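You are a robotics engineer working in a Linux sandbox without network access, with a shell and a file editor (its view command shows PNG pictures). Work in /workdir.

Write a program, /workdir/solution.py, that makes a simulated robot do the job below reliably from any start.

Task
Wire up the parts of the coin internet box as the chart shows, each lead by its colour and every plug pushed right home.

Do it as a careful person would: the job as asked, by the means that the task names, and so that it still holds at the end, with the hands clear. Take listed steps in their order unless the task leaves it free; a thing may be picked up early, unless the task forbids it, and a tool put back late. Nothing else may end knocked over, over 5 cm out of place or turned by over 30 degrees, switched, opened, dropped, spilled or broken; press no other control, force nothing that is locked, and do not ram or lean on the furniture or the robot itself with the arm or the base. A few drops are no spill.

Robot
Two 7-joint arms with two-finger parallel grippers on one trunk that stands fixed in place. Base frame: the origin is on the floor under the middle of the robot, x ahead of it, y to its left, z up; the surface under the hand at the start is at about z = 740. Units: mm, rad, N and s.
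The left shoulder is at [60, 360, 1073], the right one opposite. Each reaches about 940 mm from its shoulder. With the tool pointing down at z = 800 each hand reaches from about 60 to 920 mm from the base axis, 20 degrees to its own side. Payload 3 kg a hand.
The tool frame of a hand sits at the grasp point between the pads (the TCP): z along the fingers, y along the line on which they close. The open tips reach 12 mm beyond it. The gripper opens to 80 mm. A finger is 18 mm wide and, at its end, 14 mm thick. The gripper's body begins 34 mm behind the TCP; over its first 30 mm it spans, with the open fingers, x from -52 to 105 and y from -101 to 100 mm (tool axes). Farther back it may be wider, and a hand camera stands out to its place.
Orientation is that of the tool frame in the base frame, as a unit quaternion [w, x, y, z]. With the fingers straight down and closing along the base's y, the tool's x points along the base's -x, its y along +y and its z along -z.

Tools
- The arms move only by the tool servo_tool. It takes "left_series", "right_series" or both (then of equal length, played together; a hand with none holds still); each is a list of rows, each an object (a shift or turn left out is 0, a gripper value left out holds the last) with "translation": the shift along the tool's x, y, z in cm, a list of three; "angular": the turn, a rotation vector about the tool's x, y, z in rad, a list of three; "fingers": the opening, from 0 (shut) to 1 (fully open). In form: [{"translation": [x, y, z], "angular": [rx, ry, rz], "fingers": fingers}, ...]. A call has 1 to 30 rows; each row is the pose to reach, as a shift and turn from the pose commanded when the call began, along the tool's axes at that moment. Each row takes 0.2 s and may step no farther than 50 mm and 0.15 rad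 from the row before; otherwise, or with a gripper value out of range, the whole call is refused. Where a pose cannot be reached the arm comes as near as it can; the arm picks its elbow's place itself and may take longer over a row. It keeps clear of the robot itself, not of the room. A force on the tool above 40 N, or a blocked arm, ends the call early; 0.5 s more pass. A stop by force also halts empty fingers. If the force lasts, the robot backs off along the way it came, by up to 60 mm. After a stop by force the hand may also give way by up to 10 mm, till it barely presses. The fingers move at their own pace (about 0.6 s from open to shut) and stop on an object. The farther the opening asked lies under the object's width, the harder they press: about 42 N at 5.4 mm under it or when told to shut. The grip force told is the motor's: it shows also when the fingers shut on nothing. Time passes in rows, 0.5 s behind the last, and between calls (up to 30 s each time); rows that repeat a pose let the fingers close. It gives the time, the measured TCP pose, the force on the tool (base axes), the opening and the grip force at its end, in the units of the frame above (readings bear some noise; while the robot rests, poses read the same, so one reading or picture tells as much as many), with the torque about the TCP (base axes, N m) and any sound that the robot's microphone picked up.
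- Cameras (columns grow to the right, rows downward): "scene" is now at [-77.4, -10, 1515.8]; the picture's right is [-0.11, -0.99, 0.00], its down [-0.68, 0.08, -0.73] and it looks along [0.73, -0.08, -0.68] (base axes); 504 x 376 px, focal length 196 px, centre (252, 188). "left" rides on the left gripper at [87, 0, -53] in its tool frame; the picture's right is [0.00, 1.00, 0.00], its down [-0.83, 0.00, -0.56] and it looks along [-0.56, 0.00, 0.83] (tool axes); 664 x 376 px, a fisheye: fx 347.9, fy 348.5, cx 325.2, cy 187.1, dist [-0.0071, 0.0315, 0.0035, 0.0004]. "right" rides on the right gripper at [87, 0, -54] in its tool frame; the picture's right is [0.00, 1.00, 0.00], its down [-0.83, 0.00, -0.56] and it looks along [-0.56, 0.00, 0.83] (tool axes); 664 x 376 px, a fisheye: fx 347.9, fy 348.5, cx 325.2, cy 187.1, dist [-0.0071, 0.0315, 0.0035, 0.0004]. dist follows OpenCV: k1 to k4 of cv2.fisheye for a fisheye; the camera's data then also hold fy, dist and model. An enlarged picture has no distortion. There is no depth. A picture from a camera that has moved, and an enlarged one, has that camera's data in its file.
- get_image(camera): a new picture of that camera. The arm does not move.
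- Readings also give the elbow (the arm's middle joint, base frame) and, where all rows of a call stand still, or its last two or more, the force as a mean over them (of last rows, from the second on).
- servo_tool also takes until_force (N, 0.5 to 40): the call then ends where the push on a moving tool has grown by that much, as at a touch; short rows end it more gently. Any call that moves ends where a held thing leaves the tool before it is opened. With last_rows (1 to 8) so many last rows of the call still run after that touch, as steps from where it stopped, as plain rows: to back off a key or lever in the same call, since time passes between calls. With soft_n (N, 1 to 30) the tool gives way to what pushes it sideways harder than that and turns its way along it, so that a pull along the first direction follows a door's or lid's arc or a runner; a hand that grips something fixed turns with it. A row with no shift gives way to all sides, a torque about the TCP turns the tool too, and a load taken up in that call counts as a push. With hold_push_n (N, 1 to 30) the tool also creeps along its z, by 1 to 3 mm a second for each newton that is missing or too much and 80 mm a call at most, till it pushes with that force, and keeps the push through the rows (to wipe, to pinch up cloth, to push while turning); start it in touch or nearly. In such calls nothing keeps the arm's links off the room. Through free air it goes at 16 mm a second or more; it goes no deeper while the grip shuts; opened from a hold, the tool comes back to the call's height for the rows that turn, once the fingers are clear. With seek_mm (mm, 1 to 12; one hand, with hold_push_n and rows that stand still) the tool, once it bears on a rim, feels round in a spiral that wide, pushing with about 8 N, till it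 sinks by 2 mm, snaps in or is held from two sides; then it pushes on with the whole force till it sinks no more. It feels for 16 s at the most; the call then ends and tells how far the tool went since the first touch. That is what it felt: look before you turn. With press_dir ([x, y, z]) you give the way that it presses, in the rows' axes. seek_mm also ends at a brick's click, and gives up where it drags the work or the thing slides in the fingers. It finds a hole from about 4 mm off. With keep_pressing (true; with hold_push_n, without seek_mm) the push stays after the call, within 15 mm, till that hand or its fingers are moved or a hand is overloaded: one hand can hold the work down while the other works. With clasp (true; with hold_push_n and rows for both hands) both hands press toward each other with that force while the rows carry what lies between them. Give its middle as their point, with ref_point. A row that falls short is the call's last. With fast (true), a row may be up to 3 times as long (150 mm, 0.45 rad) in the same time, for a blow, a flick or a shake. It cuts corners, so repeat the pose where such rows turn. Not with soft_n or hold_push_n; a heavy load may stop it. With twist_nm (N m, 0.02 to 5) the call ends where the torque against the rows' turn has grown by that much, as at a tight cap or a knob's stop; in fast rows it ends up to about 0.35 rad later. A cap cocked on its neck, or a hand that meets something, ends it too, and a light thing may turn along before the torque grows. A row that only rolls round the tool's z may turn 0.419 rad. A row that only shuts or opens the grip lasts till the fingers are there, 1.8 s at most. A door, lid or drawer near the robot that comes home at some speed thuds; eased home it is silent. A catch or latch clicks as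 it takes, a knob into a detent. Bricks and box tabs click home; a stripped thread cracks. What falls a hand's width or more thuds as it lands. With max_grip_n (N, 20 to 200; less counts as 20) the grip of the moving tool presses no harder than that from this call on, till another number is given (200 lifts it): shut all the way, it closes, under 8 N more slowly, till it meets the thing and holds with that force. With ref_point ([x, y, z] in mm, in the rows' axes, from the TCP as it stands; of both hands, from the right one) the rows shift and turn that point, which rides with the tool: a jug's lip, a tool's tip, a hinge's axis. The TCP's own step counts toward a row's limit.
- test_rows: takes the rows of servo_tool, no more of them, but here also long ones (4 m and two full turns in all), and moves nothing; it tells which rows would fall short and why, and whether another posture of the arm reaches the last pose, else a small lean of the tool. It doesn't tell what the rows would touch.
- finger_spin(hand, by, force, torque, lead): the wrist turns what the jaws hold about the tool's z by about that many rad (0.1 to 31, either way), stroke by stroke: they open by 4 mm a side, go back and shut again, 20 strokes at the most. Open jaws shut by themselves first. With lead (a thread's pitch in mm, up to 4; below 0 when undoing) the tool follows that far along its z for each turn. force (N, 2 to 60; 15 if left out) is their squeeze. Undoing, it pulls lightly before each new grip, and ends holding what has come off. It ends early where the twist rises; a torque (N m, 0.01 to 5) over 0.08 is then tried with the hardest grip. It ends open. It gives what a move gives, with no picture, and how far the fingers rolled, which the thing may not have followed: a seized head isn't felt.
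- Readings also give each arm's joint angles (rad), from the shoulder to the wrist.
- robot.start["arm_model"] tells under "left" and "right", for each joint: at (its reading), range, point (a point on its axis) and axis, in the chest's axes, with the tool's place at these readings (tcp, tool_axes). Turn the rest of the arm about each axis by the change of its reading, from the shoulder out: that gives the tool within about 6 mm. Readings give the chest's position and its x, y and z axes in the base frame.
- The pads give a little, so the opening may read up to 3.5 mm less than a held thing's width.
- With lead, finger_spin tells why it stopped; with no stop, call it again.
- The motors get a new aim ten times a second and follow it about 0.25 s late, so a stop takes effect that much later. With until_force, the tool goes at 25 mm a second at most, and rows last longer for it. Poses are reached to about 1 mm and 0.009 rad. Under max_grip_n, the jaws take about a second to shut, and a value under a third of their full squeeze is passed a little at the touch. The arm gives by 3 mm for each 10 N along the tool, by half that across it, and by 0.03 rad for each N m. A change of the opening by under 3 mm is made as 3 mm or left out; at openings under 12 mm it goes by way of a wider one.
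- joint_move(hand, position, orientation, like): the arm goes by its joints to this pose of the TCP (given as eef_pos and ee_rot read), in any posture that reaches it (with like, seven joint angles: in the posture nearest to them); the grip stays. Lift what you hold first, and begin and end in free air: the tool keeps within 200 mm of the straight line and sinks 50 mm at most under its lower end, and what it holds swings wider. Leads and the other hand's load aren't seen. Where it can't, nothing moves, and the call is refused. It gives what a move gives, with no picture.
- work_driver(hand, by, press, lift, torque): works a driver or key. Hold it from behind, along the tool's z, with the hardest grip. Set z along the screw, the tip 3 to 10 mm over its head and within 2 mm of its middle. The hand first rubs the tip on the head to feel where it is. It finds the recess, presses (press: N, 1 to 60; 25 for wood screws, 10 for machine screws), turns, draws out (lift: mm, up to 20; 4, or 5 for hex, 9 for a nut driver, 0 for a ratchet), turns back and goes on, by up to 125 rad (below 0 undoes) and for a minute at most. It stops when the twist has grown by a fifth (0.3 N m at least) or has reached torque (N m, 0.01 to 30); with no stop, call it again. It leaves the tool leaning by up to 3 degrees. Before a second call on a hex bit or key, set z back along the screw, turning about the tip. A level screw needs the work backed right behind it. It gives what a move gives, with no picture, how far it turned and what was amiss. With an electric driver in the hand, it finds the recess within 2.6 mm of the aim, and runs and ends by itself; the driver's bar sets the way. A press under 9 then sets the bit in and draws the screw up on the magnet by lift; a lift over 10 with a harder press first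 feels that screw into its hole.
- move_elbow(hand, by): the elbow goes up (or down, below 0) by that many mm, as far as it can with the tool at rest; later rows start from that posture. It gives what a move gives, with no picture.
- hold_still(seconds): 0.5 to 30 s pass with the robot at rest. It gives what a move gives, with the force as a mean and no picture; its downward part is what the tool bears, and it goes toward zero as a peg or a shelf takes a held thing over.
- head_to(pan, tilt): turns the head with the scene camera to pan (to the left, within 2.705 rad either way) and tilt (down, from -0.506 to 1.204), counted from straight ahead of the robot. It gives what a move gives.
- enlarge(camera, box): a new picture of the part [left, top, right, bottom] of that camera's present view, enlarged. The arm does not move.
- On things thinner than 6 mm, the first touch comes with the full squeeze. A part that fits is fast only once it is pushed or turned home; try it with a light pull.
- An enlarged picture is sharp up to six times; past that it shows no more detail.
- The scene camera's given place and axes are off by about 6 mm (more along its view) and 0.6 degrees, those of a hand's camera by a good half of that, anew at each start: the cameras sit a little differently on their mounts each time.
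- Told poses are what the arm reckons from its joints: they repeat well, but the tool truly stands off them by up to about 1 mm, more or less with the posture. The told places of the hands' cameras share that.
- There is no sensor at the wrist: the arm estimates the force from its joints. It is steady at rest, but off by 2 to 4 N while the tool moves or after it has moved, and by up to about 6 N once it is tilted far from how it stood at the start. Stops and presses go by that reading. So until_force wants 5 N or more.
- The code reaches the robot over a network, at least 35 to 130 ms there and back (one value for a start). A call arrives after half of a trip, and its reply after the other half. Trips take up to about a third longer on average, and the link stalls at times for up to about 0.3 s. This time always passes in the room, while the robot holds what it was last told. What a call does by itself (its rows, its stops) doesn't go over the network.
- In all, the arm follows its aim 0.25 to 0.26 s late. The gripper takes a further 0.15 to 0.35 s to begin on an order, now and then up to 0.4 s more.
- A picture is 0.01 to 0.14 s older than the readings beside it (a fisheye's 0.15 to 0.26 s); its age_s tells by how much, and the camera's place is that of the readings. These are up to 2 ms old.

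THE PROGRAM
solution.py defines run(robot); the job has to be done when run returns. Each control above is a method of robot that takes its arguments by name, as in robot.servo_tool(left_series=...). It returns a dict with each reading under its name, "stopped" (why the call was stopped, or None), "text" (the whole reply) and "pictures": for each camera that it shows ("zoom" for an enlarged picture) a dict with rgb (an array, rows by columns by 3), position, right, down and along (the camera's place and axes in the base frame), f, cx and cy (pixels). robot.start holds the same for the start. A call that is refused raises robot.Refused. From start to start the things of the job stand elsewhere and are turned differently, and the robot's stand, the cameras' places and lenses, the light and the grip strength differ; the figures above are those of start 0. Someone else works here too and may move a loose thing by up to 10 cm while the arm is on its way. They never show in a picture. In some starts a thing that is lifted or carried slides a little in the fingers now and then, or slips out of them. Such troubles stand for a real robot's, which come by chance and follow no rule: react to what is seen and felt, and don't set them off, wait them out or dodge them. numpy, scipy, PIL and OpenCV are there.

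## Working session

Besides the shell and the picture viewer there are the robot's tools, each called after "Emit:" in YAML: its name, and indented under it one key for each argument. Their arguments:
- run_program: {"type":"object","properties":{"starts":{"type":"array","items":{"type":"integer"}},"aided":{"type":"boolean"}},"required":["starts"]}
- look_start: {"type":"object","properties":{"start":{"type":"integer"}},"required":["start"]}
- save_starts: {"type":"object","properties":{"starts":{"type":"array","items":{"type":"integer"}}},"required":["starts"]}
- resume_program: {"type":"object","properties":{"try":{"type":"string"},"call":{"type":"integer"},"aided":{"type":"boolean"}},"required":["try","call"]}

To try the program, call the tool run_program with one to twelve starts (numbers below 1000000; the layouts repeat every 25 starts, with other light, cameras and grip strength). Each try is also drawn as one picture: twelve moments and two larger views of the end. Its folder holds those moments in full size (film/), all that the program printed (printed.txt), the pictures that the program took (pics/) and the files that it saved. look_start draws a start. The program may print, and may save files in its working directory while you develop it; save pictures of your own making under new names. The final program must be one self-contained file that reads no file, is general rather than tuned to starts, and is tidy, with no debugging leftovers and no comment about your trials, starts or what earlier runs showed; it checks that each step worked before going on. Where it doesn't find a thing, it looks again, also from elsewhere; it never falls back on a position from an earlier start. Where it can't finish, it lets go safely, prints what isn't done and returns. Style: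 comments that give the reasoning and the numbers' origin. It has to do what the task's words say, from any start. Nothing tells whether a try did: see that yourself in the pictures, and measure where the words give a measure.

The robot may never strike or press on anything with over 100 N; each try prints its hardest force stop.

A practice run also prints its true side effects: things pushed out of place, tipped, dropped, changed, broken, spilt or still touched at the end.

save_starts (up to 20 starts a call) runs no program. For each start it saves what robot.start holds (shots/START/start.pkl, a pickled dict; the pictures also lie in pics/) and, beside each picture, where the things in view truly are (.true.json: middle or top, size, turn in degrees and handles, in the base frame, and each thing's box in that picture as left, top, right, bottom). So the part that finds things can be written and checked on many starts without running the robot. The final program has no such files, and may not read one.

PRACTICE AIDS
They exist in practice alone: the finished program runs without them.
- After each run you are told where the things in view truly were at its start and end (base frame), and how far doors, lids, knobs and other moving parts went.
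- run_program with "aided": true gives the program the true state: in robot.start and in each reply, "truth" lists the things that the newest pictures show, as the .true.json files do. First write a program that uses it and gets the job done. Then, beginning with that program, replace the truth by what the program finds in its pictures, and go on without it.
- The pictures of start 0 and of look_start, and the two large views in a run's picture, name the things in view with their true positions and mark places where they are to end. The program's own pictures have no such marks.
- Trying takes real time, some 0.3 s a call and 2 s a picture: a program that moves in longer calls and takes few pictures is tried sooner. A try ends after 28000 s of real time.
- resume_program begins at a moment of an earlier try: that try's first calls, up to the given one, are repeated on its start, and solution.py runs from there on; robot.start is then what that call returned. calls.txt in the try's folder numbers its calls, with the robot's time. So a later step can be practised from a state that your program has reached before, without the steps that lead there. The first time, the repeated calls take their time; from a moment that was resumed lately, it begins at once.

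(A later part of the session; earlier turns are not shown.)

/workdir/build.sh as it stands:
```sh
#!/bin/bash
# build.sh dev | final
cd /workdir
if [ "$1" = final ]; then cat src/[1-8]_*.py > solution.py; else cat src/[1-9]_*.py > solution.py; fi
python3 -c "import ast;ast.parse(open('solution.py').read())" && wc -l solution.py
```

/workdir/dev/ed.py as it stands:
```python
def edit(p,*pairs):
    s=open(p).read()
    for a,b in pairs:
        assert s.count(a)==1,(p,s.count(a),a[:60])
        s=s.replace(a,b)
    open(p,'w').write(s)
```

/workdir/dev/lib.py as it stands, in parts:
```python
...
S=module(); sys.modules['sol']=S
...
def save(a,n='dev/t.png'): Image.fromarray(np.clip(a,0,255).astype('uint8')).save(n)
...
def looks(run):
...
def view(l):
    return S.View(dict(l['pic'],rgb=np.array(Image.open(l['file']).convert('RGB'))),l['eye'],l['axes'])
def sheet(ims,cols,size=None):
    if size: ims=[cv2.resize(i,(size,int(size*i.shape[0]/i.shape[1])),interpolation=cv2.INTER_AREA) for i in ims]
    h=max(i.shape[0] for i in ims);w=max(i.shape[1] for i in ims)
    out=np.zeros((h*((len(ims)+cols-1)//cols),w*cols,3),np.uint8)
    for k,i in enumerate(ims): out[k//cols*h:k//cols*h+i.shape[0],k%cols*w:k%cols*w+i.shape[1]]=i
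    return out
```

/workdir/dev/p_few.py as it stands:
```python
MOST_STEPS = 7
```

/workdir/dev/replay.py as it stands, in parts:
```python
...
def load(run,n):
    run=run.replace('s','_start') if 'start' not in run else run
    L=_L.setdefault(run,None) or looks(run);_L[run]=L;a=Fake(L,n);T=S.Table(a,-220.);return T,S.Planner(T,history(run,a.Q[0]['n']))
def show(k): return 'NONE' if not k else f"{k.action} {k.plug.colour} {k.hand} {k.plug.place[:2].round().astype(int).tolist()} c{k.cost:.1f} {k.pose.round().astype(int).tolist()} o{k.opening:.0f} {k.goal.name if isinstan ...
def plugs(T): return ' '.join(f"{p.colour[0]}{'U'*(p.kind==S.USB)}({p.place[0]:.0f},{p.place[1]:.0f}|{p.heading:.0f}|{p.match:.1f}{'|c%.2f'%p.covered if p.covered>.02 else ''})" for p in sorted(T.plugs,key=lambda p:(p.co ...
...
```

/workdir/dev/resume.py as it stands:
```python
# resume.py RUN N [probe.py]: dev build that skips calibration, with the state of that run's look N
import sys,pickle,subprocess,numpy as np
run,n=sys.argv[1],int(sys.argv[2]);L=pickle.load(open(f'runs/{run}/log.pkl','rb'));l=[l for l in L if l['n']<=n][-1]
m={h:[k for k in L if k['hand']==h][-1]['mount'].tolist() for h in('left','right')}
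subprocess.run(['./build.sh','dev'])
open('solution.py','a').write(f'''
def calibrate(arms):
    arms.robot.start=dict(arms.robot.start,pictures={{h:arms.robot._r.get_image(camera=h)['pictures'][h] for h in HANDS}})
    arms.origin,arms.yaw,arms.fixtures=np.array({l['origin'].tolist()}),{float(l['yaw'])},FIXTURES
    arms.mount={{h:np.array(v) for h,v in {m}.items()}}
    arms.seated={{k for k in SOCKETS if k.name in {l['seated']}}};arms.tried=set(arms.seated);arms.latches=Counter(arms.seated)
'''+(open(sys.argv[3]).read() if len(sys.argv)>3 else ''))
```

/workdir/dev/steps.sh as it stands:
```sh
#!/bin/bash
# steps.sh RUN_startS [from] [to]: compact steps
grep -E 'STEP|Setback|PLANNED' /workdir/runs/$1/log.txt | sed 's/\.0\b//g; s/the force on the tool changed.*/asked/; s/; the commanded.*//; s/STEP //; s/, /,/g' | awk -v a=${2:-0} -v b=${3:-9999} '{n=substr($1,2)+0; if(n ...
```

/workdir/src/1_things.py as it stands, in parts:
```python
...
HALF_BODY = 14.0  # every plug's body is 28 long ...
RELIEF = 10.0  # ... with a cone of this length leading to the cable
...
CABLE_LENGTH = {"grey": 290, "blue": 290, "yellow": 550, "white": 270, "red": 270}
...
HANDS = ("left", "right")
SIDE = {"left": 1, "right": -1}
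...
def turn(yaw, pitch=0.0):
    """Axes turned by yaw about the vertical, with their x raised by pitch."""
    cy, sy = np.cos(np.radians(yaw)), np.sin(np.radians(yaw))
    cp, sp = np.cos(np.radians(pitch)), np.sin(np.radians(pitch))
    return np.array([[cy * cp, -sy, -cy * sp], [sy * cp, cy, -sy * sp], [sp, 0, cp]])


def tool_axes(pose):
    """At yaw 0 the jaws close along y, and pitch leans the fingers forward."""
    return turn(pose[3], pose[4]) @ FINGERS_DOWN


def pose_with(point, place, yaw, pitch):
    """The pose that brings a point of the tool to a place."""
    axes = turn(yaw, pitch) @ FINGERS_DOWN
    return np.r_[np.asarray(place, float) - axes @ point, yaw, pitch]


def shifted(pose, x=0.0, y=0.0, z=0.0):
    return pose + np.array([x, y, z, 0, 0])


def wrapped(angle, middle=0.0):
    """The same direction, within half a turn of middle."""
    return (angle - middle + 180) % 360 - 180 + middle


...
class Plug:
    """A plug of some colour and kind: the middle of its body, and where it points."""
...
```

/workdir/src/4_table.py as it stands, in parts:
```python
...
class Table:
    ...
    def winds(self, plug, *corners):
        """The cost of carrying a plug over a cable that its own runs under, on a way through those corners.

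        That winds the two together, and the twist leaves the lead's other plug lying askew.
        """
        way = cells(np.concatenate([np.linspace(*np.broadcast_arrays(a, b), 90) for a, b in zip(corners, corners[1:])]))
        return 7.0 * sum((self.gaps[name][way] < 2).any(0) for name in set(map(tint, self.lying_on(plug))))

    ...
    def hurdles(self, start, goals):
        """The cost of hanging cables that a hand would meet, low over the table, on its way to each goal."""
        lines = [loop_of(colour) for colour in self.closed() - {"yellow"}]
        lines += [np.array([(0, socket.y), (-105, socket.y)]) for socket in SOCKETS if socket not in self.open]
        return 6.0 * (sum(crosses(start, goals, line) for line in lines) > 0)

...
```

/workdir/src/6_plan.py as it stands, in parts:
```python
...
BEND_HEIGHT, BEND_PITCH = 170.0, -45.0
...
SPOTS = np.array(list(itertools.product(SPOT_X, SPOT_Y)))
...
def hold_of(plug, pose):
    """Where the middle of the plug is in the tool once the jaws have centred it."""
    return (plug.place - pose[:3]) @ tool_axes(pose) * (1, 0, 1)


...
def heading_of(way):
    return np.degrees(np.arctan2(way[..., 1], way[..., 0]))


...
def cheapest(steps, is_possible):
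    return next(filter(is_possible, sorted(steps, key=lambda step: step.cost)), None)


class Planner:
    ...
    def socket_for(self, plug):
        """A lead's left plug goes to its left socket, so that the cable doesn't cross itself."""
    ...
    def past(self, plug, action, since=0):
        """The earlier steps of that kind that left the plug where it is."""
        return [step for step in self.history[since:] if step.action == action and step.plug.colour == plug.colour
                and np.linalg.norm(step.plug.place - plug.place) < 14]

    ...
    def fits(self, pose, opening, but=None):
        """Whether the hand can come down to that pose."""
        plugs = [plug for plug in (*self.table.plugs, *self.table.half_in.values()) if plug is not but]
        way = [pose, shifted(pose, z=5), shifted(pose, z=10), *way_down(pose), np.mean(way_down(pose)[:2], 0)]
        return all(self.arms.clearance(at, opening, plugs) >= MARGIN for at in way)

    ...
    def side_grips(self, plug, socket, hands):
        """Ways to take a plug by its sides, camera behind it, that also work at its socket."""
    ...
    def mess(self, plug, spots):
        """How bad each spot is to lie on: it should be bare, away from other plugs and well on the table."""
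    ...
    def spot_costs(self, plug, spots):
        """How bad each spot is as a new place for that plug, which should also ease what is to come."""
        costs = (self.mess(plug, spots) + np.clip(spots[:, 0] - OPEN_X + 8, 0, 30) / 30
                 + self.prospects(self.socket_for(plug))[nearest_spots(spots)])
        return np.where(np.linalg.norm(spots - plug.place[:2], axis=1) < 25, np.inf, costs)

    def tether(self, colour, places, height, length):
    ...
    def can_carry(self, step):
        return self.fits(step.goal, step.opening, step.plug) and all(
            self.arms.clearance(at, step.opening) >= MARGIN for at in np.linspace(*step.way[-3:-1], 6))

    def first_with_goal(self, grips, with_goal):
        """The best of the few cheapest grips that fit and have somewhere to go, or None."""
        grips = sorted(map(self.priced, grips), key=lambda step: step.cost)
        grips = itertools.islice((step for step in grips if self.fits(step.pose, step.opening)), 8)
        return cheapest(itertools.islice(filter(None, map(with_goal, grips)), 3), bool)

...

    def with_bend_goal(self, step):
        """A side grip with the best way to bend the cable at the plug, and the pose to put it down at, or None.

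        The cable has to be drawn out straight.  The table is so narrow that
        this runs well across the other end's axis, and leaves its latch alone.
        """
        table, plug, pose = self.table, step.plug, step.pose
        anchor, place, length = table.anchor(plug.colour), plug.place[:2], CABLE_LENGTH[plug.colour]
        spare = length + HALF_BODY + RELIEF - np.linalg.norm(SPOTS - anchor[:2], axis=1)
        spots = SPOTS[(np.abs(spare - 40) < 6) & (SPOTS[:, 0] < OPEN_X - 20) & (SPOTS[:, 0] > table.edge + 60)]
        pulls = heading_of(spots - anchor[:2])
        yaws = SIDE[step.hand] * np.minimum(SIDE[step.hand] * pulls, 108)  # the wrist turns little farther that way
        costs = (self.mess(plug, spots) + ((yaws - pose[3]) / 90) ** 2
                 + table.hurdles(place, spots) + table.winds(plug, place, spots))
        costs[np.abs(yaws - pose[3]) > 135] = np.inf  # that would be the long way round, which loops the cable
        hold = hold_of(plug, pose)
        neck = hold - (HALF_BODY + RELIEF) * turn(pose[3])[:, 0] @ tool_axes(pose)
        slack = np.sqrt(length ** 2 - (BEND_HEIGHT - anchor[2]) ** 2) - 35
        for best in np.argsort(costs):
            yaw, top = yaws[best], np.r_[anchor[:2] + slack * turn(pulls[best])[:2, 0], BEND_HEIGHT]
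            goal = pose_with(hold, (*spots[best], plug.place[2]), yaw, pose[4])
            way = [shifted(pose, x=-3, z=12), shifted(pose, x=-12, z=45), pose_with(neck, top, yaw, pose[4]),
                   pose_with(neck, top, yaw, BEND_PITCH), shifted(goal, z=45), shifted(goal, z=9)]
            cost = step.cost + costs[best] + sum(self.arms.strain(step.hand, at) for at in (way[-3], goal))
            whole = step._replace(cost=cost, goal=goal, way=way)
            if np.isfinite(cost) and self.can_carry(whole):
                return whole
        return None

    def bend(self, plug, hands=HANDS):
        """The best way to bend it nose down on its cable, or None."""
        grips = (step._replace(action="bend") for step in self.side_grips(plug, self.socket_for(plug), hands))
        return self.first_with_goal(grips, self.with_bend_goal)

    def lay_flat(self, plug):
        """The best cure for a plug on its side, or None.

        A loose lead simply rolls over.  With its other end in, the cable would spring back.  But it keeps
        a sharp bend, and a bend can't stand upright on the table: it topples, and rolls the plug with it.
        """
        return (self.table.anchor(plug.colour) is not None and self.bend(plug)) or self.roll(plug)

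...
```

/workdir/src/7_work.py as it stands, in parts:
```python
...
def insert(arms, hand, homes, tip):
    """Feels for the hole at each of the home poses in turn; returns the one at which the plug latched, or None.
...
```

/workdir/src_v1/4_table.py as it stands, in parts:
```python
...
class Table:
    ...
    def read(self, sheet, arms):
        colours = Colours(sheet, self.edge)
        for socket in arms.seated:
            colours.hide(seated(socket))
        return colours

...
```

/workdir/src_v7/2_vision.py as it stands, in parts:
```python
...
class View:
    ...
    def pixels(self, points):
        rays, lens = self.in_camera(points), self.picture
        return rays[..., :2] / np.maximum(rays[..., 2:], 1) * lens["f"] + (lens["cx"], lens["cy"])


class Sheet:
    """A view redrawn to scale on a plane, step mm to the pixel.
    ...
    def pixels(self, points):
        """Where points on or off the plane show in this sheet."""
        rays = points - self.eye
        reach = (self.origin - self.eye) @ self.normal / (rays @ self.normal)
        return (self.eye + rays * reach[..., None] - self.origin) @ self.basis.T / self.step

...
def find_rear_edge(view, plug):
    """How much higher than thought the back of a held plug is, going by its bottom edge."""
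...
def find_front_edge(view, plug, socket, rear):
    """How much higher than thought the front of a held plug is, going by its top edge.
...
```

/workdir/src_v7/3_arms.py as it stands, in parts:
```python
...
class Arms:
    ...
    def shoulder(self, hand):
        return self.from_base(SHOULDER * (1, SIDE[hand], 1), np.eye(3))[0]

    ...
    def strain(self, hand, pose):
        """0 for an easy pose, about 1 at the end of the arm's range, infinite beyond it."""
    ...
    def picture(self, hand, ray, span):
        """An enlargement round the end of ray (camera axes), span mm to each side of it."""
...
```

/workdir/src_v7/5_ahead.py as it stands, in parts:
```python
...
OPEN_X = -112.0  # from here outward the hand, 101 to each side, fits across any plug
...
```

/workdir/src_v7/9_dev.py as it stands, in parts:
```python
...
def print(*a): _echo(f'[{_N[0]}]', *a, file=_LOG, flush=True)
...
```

Emit:
resume_program:
  try: "023_start237"
  call: 366

```text
start 237: the program ran to its end; ended at 1130 s after 134 calls; force stops 0; side effects: none; picture: runs/034_start237/film.png
truly, at the start (base frame, mm): blue lead middle [663.0, 41.0, 743.0]; blue plug middle [660.0, 208.0, 746.0], turned 1.0 degrees; blue plug middle [666.0, -126.0, 746.0], turned -179.0 degrees; yellow lead middle [605.0, -188.0, 742.0]; yellow plug middle [595.0, 109.0, 746.0], turned 2.0 degrees; yellow plug middle [615.0, -485.0, 746.0], turned -178.0 degrees; white lead middle [700.0, -263.0, 743.0]; white plug middle [699.0, -107.0, 746.0], turned 0.0 degrees; white plug middle [702.0, -418.0, 746.0], turned -180.0 degrees; red lead middle [677.0, -386.0, 743.0]; red plug middle [688.0, -231.0, 746.0], turned -5.0 degrees; red plug middle [666.0, -541.0, 746.0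], turned 175.0 degrees; grey lead middle [740.0, 120.0, 746.0]; grey plug middle [739.0, -41.0, 746.0], turned -176.0 degrees
truly, at the end (base frame, mm): blue lead middle [708.0, -12.0, 776.0]; blue plug middle [777.0, 114.0, 783.0], turned -88.0 degrees; blue plug middle [663.0, -61.0, 747.0], turned -143.0 degrees; yellow lead middle [657.0, -290.0, 756.0]; yellow plug middle [777.0, -91.0, 783.0], turned -90.0 degrees; yellow plug middle [777.0, -480.0, 783.0], turned -91.0 degrees; white lead middle [693.0, -198.0, 769.0]; white plug middle [776.0, -143.0, 783.0], turned -90.0 degrees; white plug middle [775.0, -247.0, 783.0], turned -90.0 degrees; red lead middle [694.0, -368.0, 771.0]; red plug middle [776.0, -303.0, 783.0], turned -90.0 degrees; red plug middle [776.0, -420.0, 783.0], turned -90.0 degrees; grey lead middle [732.0, 125.0, 757.0]; grey plug middle [778.0, 13.0, 783.0], turned -90.0 degrees
```

```bash
cd /workdir; bash dev/steps.sh 034_start237 | cut -c1-130; tail -3 runs/034_start237/log.txt | cut -c1-150; grep -h TABLE runs/018_start146/log.txt | sed -n 1,40p | cut -c1-60 | awk -F'[][]' '$2>370 && $2<470'; grep -h TABLE runs/017_start122/log.txt | cut -c1-60 | awk -F'[][]' '$2>370 && $2<420';  grep -h TABLE runs/016_start117/log.txt | cut -c1-60 | awk -F'[][]' '$2>270 && $2<400'
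```

```text
[8] plug in blue right [-133,-42] 171 pose [-130,-44,17,147,25] o 43 c 2 TIMER ANT
[14] Setback: the grip on the blue plug reads 12.1 mm
[25] roll blue right [-141,-49] 174 pose [-141,-45,25,84,-37] o 64 c 0.5 [-142,-32,20,29,33]
[43] plug in blue right [-123,-19] 131 pose [-121,-23,17,107,25] o 43 c 2 TIMER ANT
[49] Setback: the grip on the blue plug reads 12.1 mm
[60] roll blue right [-124,-16] 126 pose [-126,-18,25,29,33] o 64 c 1 [-130,-7,19,-26,-37]
[78] plug in yellow right [-195,83] 79 pose [-196,79,17,79,25] o 31 c 0 TIMER NET
[104] plug in blue right [-161,-12] 115 pose [-159,-16,17,115,25] o 31 c 0 TIMER ANT
[110] Setback: the grip on the blue plug reads 12.1 mm
[121] roll blue right [-158,-12] 113 pose [-155,-11,25,16,-37] o 64 c 1.2 [-149,8,20,-29,33]
[132]    . servo ll 13  [-126.7, 173.5, 400.1] F [1.9, 1.6, -3.2] o 80.0   t 1129.9 J [0.5, 2.0, 0.2]
[132] Not plugged in: TIMER ANT
[132] real 335
[384] TABLE b(-192,64|-143|1.0)  | b180:0.050000000000000044
[400] TABLE b(-193,63|-143|1.0)  | b180:0.8 g78:-1.0 y-26:-0
[409] TABLE b(-192,64|-143|1.0)  | b180:0.30000000000000004 
[427] TABLE b(-168,44|-121|1.1)  | b180:1.0 g78:0.0500000000
[443] TABLE b(-166,42|-118|1.1)  | b180:0.5 g78:-0.5 y-26:-2
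[459] TABLE b(-170,48|-122|1.1)  | b180:1.05 g78:0.0 y-26:-0
[381] TABLE b(-124,150|-103|1.1)  | b180:-0.4499999999999999
[397] TABLE b(-123,148|-101|1.1)  | b180:-0.4499999999999999
[415] TABLE b(-172,58|-133|1.1)  | b180:-0.44999999999999996
[281] TABLE y(-202,-389|-85|0.9) MISSING | b180:0.0 g78:0.5 
[297] TABLE y(-201,-388|-85|0.9) MISSING | b180:-0.5 g78:0.0
[313] TABLE y(-200,-388|-84|0.9) y(-104,36|112|0.8)  | b180:
[329] TABLE y(-202,-388|-85|0.9) MISSING | b180:1.0 g78:0.0 
[347] TABLE y(-203,-380|-85|0.9) MISSING | b180:1.0 g78:0.0 
[363] TABLE y(-206,-373|-85|0.9) y(-103,34|111|0.8)  | b180:
[379] TABLE y(-206,-373|-82|0.9) MISSING | b180:1.0 g78:0.5 
```

```bash
cd /workdir; python3 - <<'E'
import sys;sys.path.insert(0,'dev')
from ed import edit
s=open('src/6_plan.py').read()
a=s.index("    def with_bend_goal");b=s.index("    def lay_flat")
new='''    def with_bend_goal(self, step):
        """A side grip with the best way to bend the cable at the plug, and the pose to put it down at, or None.

        The cable is drawn out straight, and as far across the other end's axis as the wrist
        turns, which spares that latch.  It is put down straight too, or it would spring away.
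        """
        table, plug, pose, side = self.table, step.plug, step.pose, SIDE[step.hand]
        anchor, place, length = table.anchor(plug.colour), plug.place[:2], CABLE_LENGTH[plug.colour]
        spare = length + HALF_BODY + RELIEF - np.linalg.norm(SPOTS - anchor[:2], axis=1)
        spots = SPOTS[(np.abs(spare - 40) < 6) & (SPOTS[:, 0] < OPEN_X - 20) & (SPOTS[:, 0] > table.edge + 60)]
        runs = wrapped(heading_of(spots - anchor[:2]), pose[3])
        yaws = side * np.clip(side * runs, -210, 108)
        costs = (self.mess(plug, spots) + ((runs - pose[3]) / 90) ** 2 + ((runs - yaws) / 25) ** 2
                 + table.hurdles(place, spots) + table.winds(plug, place, spots))
        costs[(np.abs(runs - pose[3]) > 140) | (np.abs(runs - yaws) > 45)] = np.inf  # that might loop the cable
        hold = hold_of(plug, pose)
        neck = hold - (HALF_BODY + RELIEF) * turn(pose[3])[:, 0] @ tool_axes(pose)
        slack = np.sqrt(length ** 2 - (BEND_HEIGHT - anchor[2]) ** 2) - 35
        for best in np.argsort(costs):
            yaw, top = yaws[best], np.r_[anchor[:2] + slack * turn(yaws[best])[:2, 0], BEND_HEIGHT]
            goal = pose_with(hold, (*spots[best], plug.place[2]), yaw, pose[4])
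            way = [shifted(pose, x=-3, z=12), shifted(pose, x=-12, z=45), pose_with(neck, top, yaw, pose[4]),
                   pose_with(neck, top, yaw, BEND_PITCH), shifted(goal, z=45), shifted(goal, z=9)]
            cost = step.cost + costs[best] + sum(self.arms.strain(step.hand, at) for at in (way[-3], goal))
            whole = step._replace(cost=cost, goal=goal, way=way)
            if np.isfinite(cost) and self.can_carry(whole):
                return whole
        return None

    def bend(self, plug, hands=HANDS):
        """The best way to bend it nose down on its cable, or None."""
        grips = [step._replace(action="bend") for step in self.side_grips(plug, self.socket_for(plug), hands)]
        steps = [self.first_with_goal([step for step in grips if step.hand == hand], self.with_bend_goal)
                 for hand in hands]
        return cheapest(filter(None, steps), bool)

'''
open('src/6_plan.py','w').write(s[:a]+new+s[b:])
edit('src/6_plan.py',('''        return np.where(np.linalg.norm(spots - plug.place[:2], axis=1) < 25, np.inf, costs)
''','''        least = 25 * (1 + len(self.past(plug, "fetch")))  # if its cable has drawn it back before, it must go farther
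        return np.where(np.linalg.norm(spots - plug.place[:2], axis=1) < least, np.inf, costs)
'''))
E
./build.sh dev; cat > dev/t_bend2.py <<'E'
from replay import *
for r,n,c in (('023s237',306,'blue'),('023s237',366,'blue'),('023s237',460,'blue'),('033s237',60,'blue'),('033s237',127,'blue'),('034s237',40,'blue'),('034s237',119,'blue'),('018s146',443,'blue'),('018s146',520,'blue'),('017s122',397,'blue'),('017s122',415,'blue'),('016s117',313,'yellow'),('016s108',479,'white')):
    T,P=load(r,n);p=[p for p in T.plugs if p.colour==c][0];print(r,n,plugs(T),T.anchor(c) is not None and T.anchor(c)[1], T.anchor(c) is not None and show(P.bend(p)))
E
python3 dev/t_bend2.py; awk 'length>120{print FILENAME": "FNR}' src/[1-8]*.py
```

```text
2073 solution.py
023s237 306 b(-189,-45|-180|1.0) w(-159,31|79|0.9) y(-196,83|78|1.1) 180.0 bend blue right [-189, -45] c4.0 [-185, -45, 17, 180, 25] o31 [-133, -70, 17, 210, 25]
023s237 366 b(-134,-42|172|1.1|c0.03) y(-196,84|78|1.1|c0.03) 180.0 bend blue right [-134, -42] c5.5 [-130, -43, 17, 148, 25] o43 [-149, -70, 17, 210, 25]
023s237 460 b(-152,-10|64|0.9|c0.07) 180.0 NONE
numpy/_core/fromnumeric.py:3860: RuntimeWarning: Mean of empty slice.
  return _methods._mean(a, axis=axis, dtype=dtype,
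numpy/_core/_methods.py:136: RuntimeWarning: invalid value encountered in divide
  ret = um.true_divide(
/workdir/solution.py:362: RuntimeWarning: invalid value encountered in cast
  wood = cv2.resize(cv2.medianBlur(coarse.astype(np.uint8), 27), x.shape[::-1]).astype(np.float32)
Traceback (most recent call last):
  File "/workdir/dev/t_bend2.py", line 3, in <module>
    T,P=load(r,n);p=[p for p in T.plugs if p.colour==c][0];print(r,n,plugs(T),T.anchor(c) is not None and T.anchor(c)[1], T.anchor(c) is not None and show(P.bend(p)))
                    ~~~~~~~~~~~~~~~~~~~~~~~~~~~~~~~~~~~^^^
IndexError: list index out of range
```

```bash
cd /workdir; cat > dev/t_bend3.py <<'E'
from replay import *
T,P=load('023s237',460);p=T.plugs[0]
g=[s._replace(action='bend') for s in P.side_grips(p,P.socket_for(p),['left'])];print(len(g))
g=sorted(map(P.priced,g),key=lambda s:s.cost)
for s in g[:4]: print(show(s),P.fits(s.pose,s.opening),show(P.with_bend_goal(s)))
for y in (64,52,40): print(y,T.arms.strain('left',np.r_[-154,-13,17,y,25]))
print(T.arms.shoulder('left'))
E
python3 dev/t_bend3.py; grep -h TABLE runs/033_start237/log.txt runs/034_start237/log.txt | cut -c1-40
```

```text
36
bend blue left [-152, -10] c2.2 [-154, -13, 19, 64, 25] o31 TIMER ANT True NONE
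bend blue left [-152, -10] c2.6 [-156, -16, 20, 64, 28] o31 TIMER ANT True NONE
bend blue left [-152, -10] c2.8 [-154, -13, 19, 64, 25] o23 TIMER ANT True NONE
bend blue left [-152, -10] c3.0 [-155, -13, 19, 52, 25] o29 TIMER ANT True NONE
64 0.6886635224647388
52 0.17976656856910475
40 0.0
[-730.24890868  424.90664169  332.95405044]
[5] TABLE b(-152,-10|64|0.9)  | b180:1.5
[22] TABLE b(-149,-6|57|1.0)  | b180:1.5
[40] TABLE b(-130,-15|59|1.0)  | b180:1.
[62] TABLE b(-98,-21|91|0.9)  | b180:1.5
[83] TABLE b(-118,-14|81|0.9)  | b180:0.
[104] TABLE b(-120,-18|85|0.9)  | b180:1
[126] TABLE b(-121,-18|84|0.9)  | b180:1
[5] TABLE b(-134,-42|173|1.1) y(-196,84|
[22] TABLE b(-140,-49|174|1.1) y(-196,82
[40] TABLE b(-122,-20|133|1.1) y(-196,82
[57] TABLE b(-124,-16|128|1.0) y(-196,82
[75] TABLE b(-161,-12|116|1.0) y(-196,84
[101] TABLE b(-161,-12|116|1.0)  | b180:
[118] TABLE b(-159,-11|114|1.0)  | b180:
```

```bash
cd /workdir; python3 - <<'E'
import sys;sys.path.insert(0,'dev')
from ed import edit
s=open('src/6_plan.py').read()
a=s.index("        table, plug, pose, side = self.table, step.plug, step.pose, SIDE[step.hand]");b=s.index("            goal = pose_with(hold, (*spots[best], plug.place[2]), yaw, pose[4])")
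new='''        table, plug, pose = self.table, step.plug, step.pose
        anchor, place, length = table.anchor(plug.colour), plug.place[:2], CABLE_LENGTH[plug.colour]
        spare = length + HALF_BODY + RELIEF - np.linalg.norm(SPOTS - anchor[:2], axis=1)
        spots = SPOTS[(np.abs(spare - 40) < 6) & (SPOTS[:, 0] < OPEN_X - 20) & (SPOTS[:, 0] > table.edge + 60)]
        turns, askews = wrapped(heading_of(spots - anchor[:2]) - pose[3]), np.arange(-40, 41, 8)
        costs = (self.mess(plug, spots) + table.hurdles(place, spots) + table.winds(plug, place, spots)
                 + np.where(np.abs(turns) < 140, (turns / 90) ** 2, np.inf))  # more might be the wrong way round
        costs, hold = costs[:, None] + (askews / 25) ** 2, hold_of(plug, pose)
        neck = hold - (HALF_BODY + RELIEF) * turn(pose[3])[:, 0] @ tool_axes(pose)
        slack = np.sqrt(length ** 2 - (BEND_HEIGHT - anchor[2]) ** 2) - 35
        for best, askew in sorted(np.ndindex(costs.shape), key=costs.__getitem__):
            yaw = pose[3] + turns[best] + askews[askew]
            top = np.r_[anchor[:2] + slack * turn(yaw)[:2, 0], BEND_HEIGHT]
'''
s=s[:a]+new+s[b:]
open('src/6_plan.py','w').write(s)
edit('src/6_plan.py',("cost = step.cost + costs[best] + sum(self.arms.strain(step.hand, at) for at in (way[-3], goal))","cost = step.cost + costs[best, askew] + sum(self.arms.strain(step.hand, at) for at in (*way[2:4], goal))"))
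E
./build.sh dev; sed -i "s/('033s237',60,'blue'),('033s237',127,'blue')/('033s237',62,'blue'),('033s237',126,'blue')/; s/('034s237',119/('034s237',118/; s/('018s146',520,'blue'),//" dev/t_bend2.py; time python3 dev/t_bend2.py; awk 'length>120{print FILENAME": "FNR}' src/[1-8]*.py
```

```text
2072 solution.py
023s237 306 b(-189,-45|-180|1.0) w(-159,31|79|0.9) y(-196,83|78|1.1) 180.0 bend blue left [-189, -45] c3.1 [-185, -45, 17, -180, 25] o31 [-134, -69, 17, -119, 25]
023s237 366 b(-134,-42|172|1.1|c0.03) y(-196,84|78|1.1|c0.03) 180.0 bend blue right [-134, -42] c5.5 [-130, -43, 17, 148, 25] o43 [-149, -69, 17, 222, 25]
023s237 460 b(-152,-10|64|0.9|c0.07) 180.0 bend blue left [-152, -10] c4.2 [-154, -13, 19, 64, 25] o31 [-135, 428, 19, 103, 25]
033s237 62 b(-98,-21|91|0.9|c0.08) 180.0 NONE
033s237 126 b(-121,-18|84|0.9|c0.09) 180.0 bend blue left [-121, -18] c19.4 [-123, -27, 20, 60, 31] o43 [-134, 423, 20, 103, 31]
034s237 40 b(-122,-20|133|1.1|c0.06) y(-196,82|78|1.1) 180.0 bend blue right [-122, -20] c6.6 [-121, -24, 17, 109, 25] o43 [-149, -69, 17, 222, 25]
034s237 118 b(-159,-11|114|1.0|c0.09) 180.0 bend blue right [-159, -11] c5.1 [-157, -15, 17, 114, 25] o31 [-149, -69, 17, 222, 25]
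018s146 443 b(-166,42|-118|1.1) 180.0 bend blue left [-166, 42] c1.1 [-164, 46, 17, -118, 25] o31 [-150, -69, 17, -122, 25]
017s122 397 b(-123,148|-101|1.1) 180.0 bend blue left [-123, 148] c10.0 [-122, 152, 17, -101, 25] o31 [-150, -68, 17, -114, 25]
017s122 415 b(-172,58|-133|1.1) 180.0 bend blue left [-172, 58] c1.0 [-169, 60, 17, -133, 25] o31 [-150, -68, 17, -114, 25]
016s117 313 y(-200,-388|-84|0.9) y(-104,36|112|0.8|c0.23) False False
016s108 479 wU(-174,-250|-87|1.0) -78.0 bend white right [-174, -250] c12.2 [-174, -246, 19, -75, 25] o39 [-143, -308, 19, -98, 25]
real	0m21.225s
user	0m21.127s
sys	0m0.342s
```

```bash
cd /workdir; python3 dev/resume.py 023_start237 460 dev/p_few.py
```

```text
2072 solution.py
```

Emit:
resume_program:
  try: "023_start237"
  call: 460

```text
start 237: the program ran to its end; ended at 1362 s after 145 calls; force stops 0; side effects: none; picture: runs/035_start237/film.png
truly, at the start (base frame, mm): blue lead middle [663.0, 41.0, 743.0]; blue plug middle [660.0, 208.0, 746.0], turned 1.0 degrees; blue plug middle [666.0, -126.0, 746.0], turned -179.0 degrees; yellow lead middle [605.0, -188.0, 742.0]; yellow plug middle [595.0, 109.0, 746.0], turned 2.0 degrees; yellow plug middle [615.0, -485.0, 746.0], turned -178.0 degrees; white lead middle [700.0, -263.0, 743.0]; white plug middle [699.0, -107.0, 746.0], turned 0.0 degrees; white plug middle [702.0, -418.0, 746.0], turned -180.0 degrees; red lead middle [677.0, -386.0, 743.0]; red plug middle [688.0, -231.0, 746.0], turned -5.0 degrees; red plug middle [666.0, -541.0, 746.0], turned 175.0 degrees; grey lead middle [740.0, 120.0, 746.0]; grey plug middle [739.0, -41.0, 746.0], turned -176.0 degrees
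truly, at the end (base frame, mm): blue lead middle [719.0, 197.0, 785.0]; blue plug middle [777.0, 115.0, 783.0], turned -90.0 degrees; blue plug middle [654.0, 297.0, 748.0], turned 97.0 degrees; yellow lead middle [657.0, -290.0, 756.0]; yellow plug middle [777.0, -91.0, 783.0], turned -90.0 degrees; yellow plug middle [777.0, -480.0, 783.0], turned -91.0 degrees; white lead middle [693.0, -198.0, 769.0]; white plug middle [776.0, -143.0, 783.0], turned -90.0 degrees; white plug middle [775.0, -247.0, 783.0], turned -90.0 degrees; red lead middle [694.0, -368.0, 771.0]; red plug middle [776.0, -303.0, 783.0], turned -90.0 degrees; red plug middle [776.0, -420.0, 783.0], turned -90.0 degrees; grey lead middle [733.0, 125.0, 756.0]; grey plug middle [778.0, 13.0, 783.0], turned -90.0 degrees
```

```bash
cd /workdir; bash dev/steps.sh 035_start237 | cut -c1-130; tail -2 runs/035_start237/log.txt | cut -c1-150; python3 dev/resume.py 023_start237 366 dev/p_few.py
```

```text
[8] plug in blue right [-151,-9] 64 pose [-153,-13,19,64,25] o 31 c 1.5 TIMER ANT
[14] Setback: the grip on the blue plug reads 12.1 mm
[25] bend blue left [-150,-7] 56 pose [-152,-10,19,56,25] o 31 c 4.4 [-135,428,19,103,25]
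[46] plug in blue left [-126,420] 151 pose [-123,419,17,-197,25] o 37 c 1 TIMER ANT
[47] Setback: the blue lead is out of the left arm's reach
[55] plug in blue left [-126,420] 150 pose [-120,417,18,-198,28] o 37 c 5.3 TIMER ANT
[56] Setback: the blue lead is out of the left arm's reach
[64] fetch blue left [-126,420] 150 pose [-127,420,23,60,25] o 64 c 0.5 [-120,396,23,5,25]
[75] Setback: the grip on the blue lead reads 0 mm
[86] plug in blue left [-153,400] -173 pose [-149,401,17,-173,25] o 31 c 0 TIMER ANT
[118] Setback: the blue plug did not latch in TIMER ANT
[133] plug in blue left [-134,362] -173 pose [-130,362,17,-173,25] o 31 c 0 TIMER ANT
[139] Setback: the left hand's way is not clear
[143] Not plugged in: TIMER ANT
[143] real 466
2072 solution.py
```

Emit:
resume_program:
  try: "023_start237"
  call: 366

```text
start 237: the program ran to its end; ended at 1059 s after 108 calls; force stops 0; side effects: none; picture: runs/036_start237/film.png
truly, at the start (base frame, mm): blue lead middle [663.0, 41.0, 743.0]; blue plug middle [660.0, 208.0, 746.0], turned 1.0 degrees; blue plug middle [666.0, -126.0, 746.0], turned -179.0 degrees; yellow lead middle [605.0, -188.0, 742.0]; yellow plug middle [595.0, 109.0, 746.0], turned 2.0 degrees; yellow plug middle [615.0, -485.0, 746.0], turned -178.0 degrees; white lead middle [700.0, -263.0, 743.0]; white plug middle [699.0, -107.0, 746.0], turned 0.0 degrees; white plug middle [702.0, -418.0, 746.0], turned -180.0 degrees; red lead middle [677.0, -386.0, 743.0]; red plug middle [688.0, -231.0, 746.0], turned -5.0 degrees; red plug middle [666.0, -541.0, 746.0], turned 175.0 degrees; grey lead middle [740.0, 120.0, 746.0]; grey plug middle [739.0, -41.0, 746.0], turned -176.0 degrees
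truly, at the end (base frame, mm): blue lead middle [721.0, -16.0, 775.0]; blue plug middle [777.0, 114.0, 783.0], turned -88.0 degrees; blue plug middle [643.0, -117.0, 748.0], turned 88.0 degrees; yellow lead middle [657.0, -290.0, 755.0]; yellow plug middle [777.0, -91.0, 782.0], turned -90.0 degrees; yellow plug middle [777.0, -480.0, 783.0], turned -91.0 degrees; white lead middle [693.0, -198.0, 769.0]; white plug middle [776.0, -143.0, 783.0], turned -90.0 degrees; white plug middle [775.0, -247.0, 783.0], turned -90.0 degrees; red lead middle [694.0, -368.0, 771.0]; red plug middle [776.0, -303.0, 783.0], turned -90.0 degrees; red plug middle [776.0, -420.0, 783.0], turned -90.0 degrees; grey lead middle [732.0, 125.0, 757.0]; grey plug middle [778.0, 13.0, 783.0], turned -90.0 degrees
```

```bash
cd /workdir; bash dev/steps.sh 036_start237 | cut -c1-130; tail -2 runs/036_start237/log.txt | cut -c1-150
```

```text
[8] plug in blue right [-133,-42] 171 pose [-130,-44,17,147,25] o 43 c 2 TIMER ANT
[14] Setback: the grip on the blue plug reads 12.1 mm
[25] bend blue right [-142,-50] 175 pose [-138,-50,17,187,25] o 37 c 3.4 [-141,-69,17,223,25]
[26] Setback: the blue lead is out of the right arm's reach
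[34] plug in blue right [-141,-50] 173 pose [-137,-50,17,185,25] o 37 c 0.5 TIMER ANT
[35] Setback: the blue lead is out of the right arm's reach
[43] plug in blue right [-141,-50] 174 pose [-137,-52,17,150,25] o 43 c 4 TIMER ANT
[49] Setback: the grip on the blue plug reads 12.1 mm
[60] plug in yellow right [-194,83] 77 pose [-195,79,17,77,25] o 31 c 0 TIMER NET
[87] bend blue right [-144,-53] 179 pose [-140,-53,17,179,25] o 31 c 7.3 [-149,-69,17,222,25]
[88] Setback: the blue lead is out of the right arm's reach
[96] plug in blue right [-144,-53] 178 pose [-140,-53,17,178,25] o 31 c 4 TIMER ANT
[102] Setback: the grip on the blue plug reads 12.1 mm
[106] Not plugged in: TIMER ANT
[106] real 271
```

```bash
cd /workdir; grep -h "test:" runs/03[56]_start237/log.txt | cut -c1-260; sed -n '/^\[8[6-9]\]/,/^\[119\]/p' runs/035_start237/log.txt | cut -c1-170 | head -50
```

```text
[47]    test: left hand would fall short: row 4, 5, 6 (row 4: joint 2, 7 at its end (1 is at the shoulder); short by 2.0 mm and 0.105 rad; another posture of the arm reaches the last pose)
[56]    test: left hand would fall short: row 4, 5, 6 (row 4: joint 2, 7 at its end (1 is at the shoulder); short by 2.0 mm and 0.105 rad; another posture of the arm reaches the last pose)
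[26]    test: right hand would fall short: row 4, 5, 6, 7 (row 4: joint 2, 7 at its end (1 is at the shoulder); short by 5.0 mm and 0.698 rad; another posture of the arm reaches the last pose)
[35]    test: right hand would fall short: row 4, 5, 6 (row 4: joint 2, 7 at its end (1 is at the shoulder); short by 5.0 mm and 0.75 rad; another posture of the arm reaches the last pose)
[88]    test: right hand would fall short: row 5, 6 (row 5: joint 2, 7 at its end (1 is at the shoulder); short by 1.0 mm and 0.14 rad; another posture of the arm reaches the last pose)
[86] STEP plug in blue left [-153.0, 400.0] -173 pose [-149.0, 401.0, 17.0, -173.0, 25.0] o 31 c 0.0 TIMER ANT
[88]    . servo l 26  [-184.0, 401.0, 214.5] F [-0.1, 0.3, 0.5] o 31.0   t 1206.4 J [0.3, 1.4, -3.2]
[89]    . servo l 6  [-148.9, 401.5, 32.2] F [0.5, 1.0, 0.7] o 31.0   t 1208.3 J [0.4, 1.2, -3.3]
[90]    . servo l 8 {'until_force': 7.0} [-148.4, 401.0, 17.4] F [2.1, 1.2, -0.7] o 31.0   t 1210.5 J [0.4, 1.2, -3.3]
[91]    . servo l 1 {'max_grip_n': 20} [-148.4, 401.0, 17.3] F [1.9, 1.1, -0.6] o 14.6   t 1212.2 J [0.4, 1.2, -3.3]
[92]    . servo l 1 {'max_grip_n': 200} [-148.4, 401.0, 17.3] F [1.7, 1.2, -0.6] o 14.3   t 1213.0 J [0.4, 1.2, -3.3]
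[93]    . servo l 30 {'until_force': 12.0} [-120.1, 175.6, 79.3] F [0.1, 1.8, -0.7] o 14.3   t 1225.5 J [1.2, 0.6, -1.7]
[94]    . servo l 12 {'until_force': 12.0} [-39.9, 26.5, 37.7] F [0.5, 3.4, 0.4] o 14.3   t 1235.2 J [0.9, 0.6, 0.2]
[95]    . servo l 4 {'until_force': 12.0} [-40.0, 26.4, 37.6] F [0.5, 3.4, 0.4] o 14.3   t 1236.6 J [0.9, 0.6, 0.2]
[96] hole [-0.2 -3.1] home -18.7 hold [ 1.   0.  11.6] droop 3.7
[97]    . servo l 2  [-40.2, 24.8, 50.8] F [1.4, 2.3, -0.7] o 14.3   t 1237.8 J [0.9, 0.5, 0.2]
[98]    . servo l 20 {'until_force': 9.0} [-31.0, 24.7, 51.5] F [-0.4, 2.6, 0.8] o 14.3  row 10 (left hand): F asked t 1240.4 J [0.9, 0.5, 0.2]
[99]    . servo l 30 {'until_force': 18.0} [-30.9, 25.4, 50.2] F [-1.9, 2.6, 0.6] o 14.3  row 9 (left hand): F asked t 1242.7 J [0.9, 0.5, 0.2]
[100]    . servo l 5 {'until_force': 35.0} [-38.8, 26.0, 50.5] F [0.0, 2.8, 1.4] o 14.3   t 1244.3 J [0.9, 0.5, 0.2]
[101]    . servo l 1  [-38.9, 25.5, 54.2] F [-0.4, 1.4, 0.2] o 14.3   t 1245.2 J [0.9, 0.6, 0.2]
[102]    . servo l 20 {'until_force': 9.0} [-29.3, 25.6, 54.6] F [-0.3, 2.1, -0.1] o 14.3  row 10 (left hand): F asked t 1247.9 J [0.9, 0.6, 0.2]
[103]    . servo l 29 {'until_force': 18.0} [-25.2, 25.6, 55.9] F [-0.2, 3.3, 1.1] o 14.3  row 15 (left hand): F asked t 1251.4 J [0.9, 0.6, 0.2]
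[104]    . servo l 30 {'until_force': 27.0} [-25.2, 25.6, 55.9] F [-0.3, 2.3, 1.4] o 14.3  row 12 (left hand): F asked t 1254.5 J [0.9, 0.6, 0.2]
[105]    . servo l 30 {'until_force': 33.0} [-25.1, 25.5, 55.8] F [-4.8, 3.6, 2.7] o 14.3  row 13 (left hand): F asked t 1257.7 J [0.9, 0.6, 0.2]
[106]    . servo l 8 {'until_force': 35.0} [-38.5, 26.1, 54.4] F [0.9, 1.4, 0.3] o 14.3   t 1260.0 J [0.9, 0.6, 0.2]
[107]    . servo l 4 {'until_force': 12.0} [-38.7, 27.2, 37.4] F [-0.6, 2.5, 0.8] o 14.3   t 1261.9 J [0.9, 0.6, 0.2]
[108] hole [-0.3 -3.5] home -18.6 hold [ 1.   0.  11.6] droop 3.0
[109]    . servo l 2  [-39.3, 26.5, 49.9] F [-0.6, 1.6, 0.1] o 14.3   t 1263.2 J [0.9, 0.5, 0.2]
[110]    . servo l 20 {'until_force': 9.0} [-30.9, 25.8, 50.2] F [0.2, 1.8, -0.9] o 14.3  row 10 (left hand): F asked t 1265.8 J [0.9, 0.5, 0.2]
[111]    . servo l 30 {'until_force': 18.0} [-30.9, 25.5, 49.4] F [-0.3, 1.1, 0.2] o 14.3  row 8 (left hand): F asked t 1268.1 J [0.9, 0.5, 0.2]
[112]    . servo l 5 {'until_force': 35.0} [-39.1, 26.1, 49.5] F [-0.5, 1.6, -2.6] o 14.3   t 1269.8 J [0.9, 0.5, 0.2]
[113]    . servo l 1  [-39.1, 26.6, 55.3] F [0.4, 3.1, -1.3] o 14.3   t 1270.6 J [0.9, 0.6, 0.2]
[114]    . servo l 20 {'until_force': 9.0} [-26.1, 25.7, 55.5] F [2.9, 2.0, -1.1] o 14.3  row 13 (left hand): F asked t 1273.7 J [0.9, 0.6, 0.2]
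[115]    . servo l 24 {'until_force': 18.0} [-24.9, 25.5, 55.8] F [0.5, 3.6, -0.9] o 14.3  row 11 (left hand): F asked t 1276.5 J [0.8, 0.6, 0.2]
[116]    . servo l 30 {'until_force': 27.0} [-24.9, 25.4, 55.7] F [0.1, 4.2, -1.9] o 14.3  row 14 (left hand): F asked t 1279.9 J [0.8, 0.6, 0.2]
[117]    . servo l 30 {'until_force': 33.0} [-24.8, 25.4, 55.7] F [-3.1, 3.5, -1.5] o 14.3  row 14 (left hand): F asked t 1283.4 J [0.8, 0.6, 0.3]
[118]    . servo l 8 {'until_force': 35.0} [-38.9, 26.2, 56.8] F [0.2, 2.3, -1.2] o 14.3   t 1285.6 J [0.8, 0.6, 0.2]
[118] Setback: the blue plug did not latch in TIMER ANT
[119]    . servo l 30 {'until_force': 18.0} [-139.3, 311.5, 79.1] F [0.6, 1.2, -1.1] o 14.3   t 1300.2 J [0.6, 1.1, -2.6]
```

```bash
cd /workdir; python3 - <<'E'
import sys;sys.path.insert(0,'dev')
from lib import *
L=looks('035_start237');ims=[]
for l in L:
    if l['span']==26: ims.append(cv2.resize(view(l).picture['rgb'],(440,440)))
    if l['span']==75 and l['n'] in(46,86,133):
        sh=S.Sheet(view(l),l['target'],(0,-1,0),(-1,0,0),(150,150),0.35);ims.append(cv2.resize(np.clip(sh.rgb*120/np.median(sh.rgb[...,0]),0,255).astype('uint8'),(440,440)))
save(sheet(ims[:4],4,None))
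E
grep -n -A42 "^def find_rear_edge" src/2_vision.py
```

```text
116:def find_rear_edge(view, plug):
117-    """How much higher than thought the back of a held plug is, going by its bottom edge."""
118-    kind = plug.kind
119-    edge = plug.place - (HALF_BODY - 0.3, 0, kind.height / 2 - 0.8)
120-    sheet = Sheet(view, edge + (0, 0, 3), (0, 1, 0), (0, 0, 1), (kind.width - 2.6, 20), 0.1)
121-    # A strip down each side, clear of the cone; the cable hangs over one of them at most.
122-    strips = np.stack([sheet.rgb[:, :14].mean(1), sheet.rgb[:, -14:].mean(1)]) + 2
123-    light = np.linalg.norm(strips, axis=2, keepdims=True)
124-    colour = np.concatenate([strips / light / 0.18, np.log(light) / 1.2], 2)
125-    off = colour - np.median(colour[:, 140:170], 1, keepdims=True)  # 7 to 10 up is always the back
126-    own = np.exp(-(off ** 2).sum(2)).mean(0)
127-    step = np.convolve(own, np.r_[np.ones(12), -np.ones(12)], "valid")
128-    return sheet.points[step[:135].argmax() + 12, 0, 2] - edge[2]
129-
130-
131-def find_front_edge(view, plug, socket, rear):
132-    """How much higher than thought the front of a held plug is, going by its top edge.
133-
134-    The edge shows between the pads against the bare face of the box, under the socket.
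135-    If the plug's back hides it, the plug was picked up with its nose on the table.
136-    """
137-    edge = plug.place + (HALF_BODY - 0.5, 0, plug.kind.height / 2)
138-    sheet = Sheet(view, edge, (0, 1, 0), (0, 0, 1), (5, 16), 0.1)
139-    colour = np.log(sheet.rgb.mean(1) + 10)
140-    change, rises = np.linalg.norm(colour[6:] - colour[:-6], axis=1), sheet.points[3:-3, 0, 2] - edge[2]
141-
142-    def seen_at(point):
143-        return sheet.origin[2] + sheet.pixels(point)[1] * sheet.step - edge[2]
144-
145-    back = seen_at(plug.place + (0.5 - HALF_BODY, 0, plug.kind.height / 2 + rear))
146-    rim = seen_at(np.array([0, socket.y, SOCKET_Z - socket.kind.hole[-1] / 2 - 1.8]))
147-    change[(rises < max(back + 1, min(rear, 0) - 1.5)) | (rises > min(rim, rear + 2.2))] = 0
148-    return rises[change.argmax()] if change.max() > 0.2 else min(rear, max(back - 3, 0))
149-
150-
151-class Colours:
152-    """What each pixel of a sheet on the table's level shows.
153-
154-    Colours are taken as log ratios to the wood around them, which takes out
155-    the light, the shadows and the camera's colour cast.  The thresholds lie
156-    about halfway between the wood and each lead.  share[name] runs from 0 to 1;
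157-    "pale" stands for white and grey alike.
158-    """
```

View /workdir/dev/t.png

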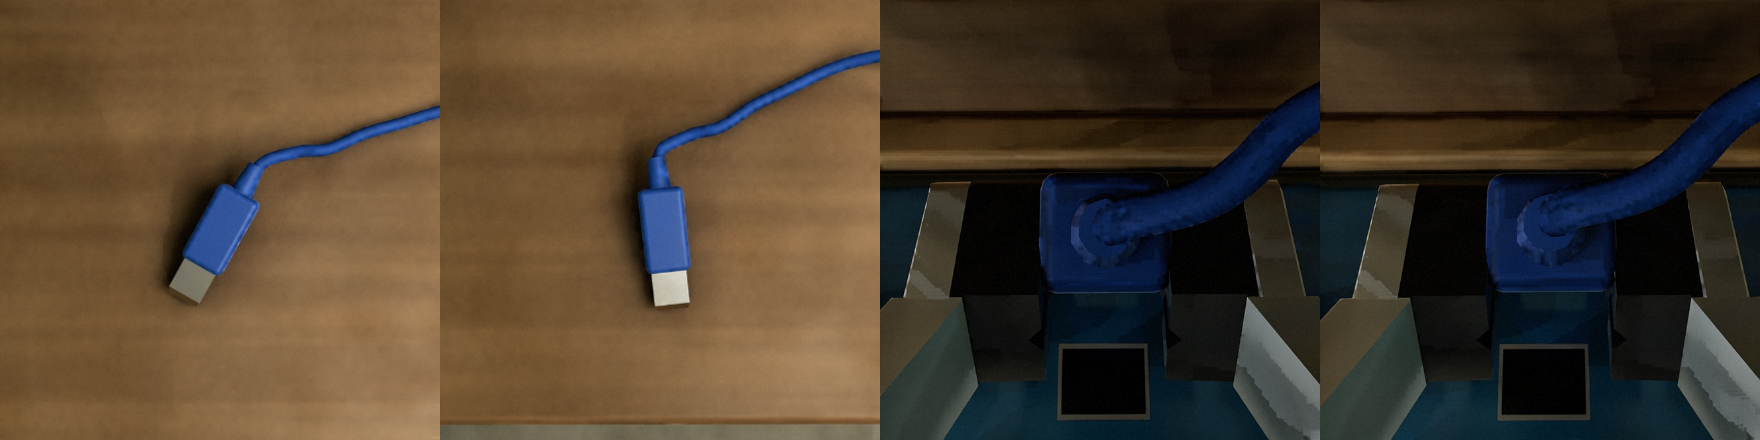

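```bash
cd /workdir; cat > dev/t_fe.py <<'E'
from lib import *
run=sys.argv[1];L=looks(run);T=open(f'runs/{run}/log.txt').read()
for l in L:
    if l['span']!=26: continue
    m=re.search(rf'\[{l["n"]}\] hole .* hold \[(.*?)\]',T);hold=np.array(m[1].split(),float);sock=min(S.SOCKETS,key=lambda s:abs(s.y-l['target'][1]))
    place,axes=l['tool'];v=view(l);plug=S.Plug(sock.colour,sock.kind,place+axes@hold,0.0);rear=S.find_rear_edge(v,plug);front=S.find_front_edge(v,plug,sock,rear)
    edge=plug.place+(13.5,0,plug.kind.height/2);sh=S.Sheet(v,edge,(0,1,0),(0,0,1),(5,16),0.1);c=np.log(sh.rgb.mean(1)+10);ch=np.linalg.norm(c[6:]-c[:-6],axis=1);r=sh.points[3:-3,0,2]-edge[2]
    at=lambda p:sh.origin[2]+sh.pixels(p)[1]*sh.step-edge[2]
    print(l['n'],'rear %.1f front %.1f back %.1f rim %.1f'%(rear,front,at(plug.place+(-13.5,0,plug.kind.height/2+rear)),at(np.array([0,sock.y,43-sock.kind.hole[-1]/2-1.8]))))
    print(' '.join(f'{a:.1f}:{b:.2f}' for a,b in list(zip(r,ch))[50::4]))
E
python3 dev/t_fe.py 035_start237
```

```text
96 rear 5.2 front 3.0 back 1.6 rim 5.7
-2.7:0.31 -2.3:0.16 -1.9:0.19 -1.5:0.04 -1.1:0.06 -0.7:0.11 -0.3:0.24 0.1:0.27 0.5:0.26 0.9:1.18 1.3:0.47 1.7:0.24 2.1:0.03 2.5:0.17 2.9:0.42 3.3:0.25 3.7:0.04 4.1:0.10 4.5:0.09 4.9:0.08 5.3:0.12 5.7:0.16 6.1:0.03 6.5:0.03 6.9:0.06 7.3:1.04 7.7:1.58
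108 rear 5.4 front 3.2 back 1.8 rim 5.8
-2.7:0.22 -2.3:0.21 -1.9:0.02 -1.5:0.07 -1.1:0.18 -0.7:0.59 -0.3:0.16 0.1:0.20 0.5:0.44 0.9:0.52 1.3:0.99 1.7:0.04 2.1:0.04 2.5:0.02 2.9:0.20 3.3:0.45 3.7:0.28 4.1:0.04 4.5:0.06 4.9:0.15 5.3:0.18 5.7:0.10 6.1:0.03 6.5:0.08 6.9:0.03 7.3:0.91 7.7:1.58
```

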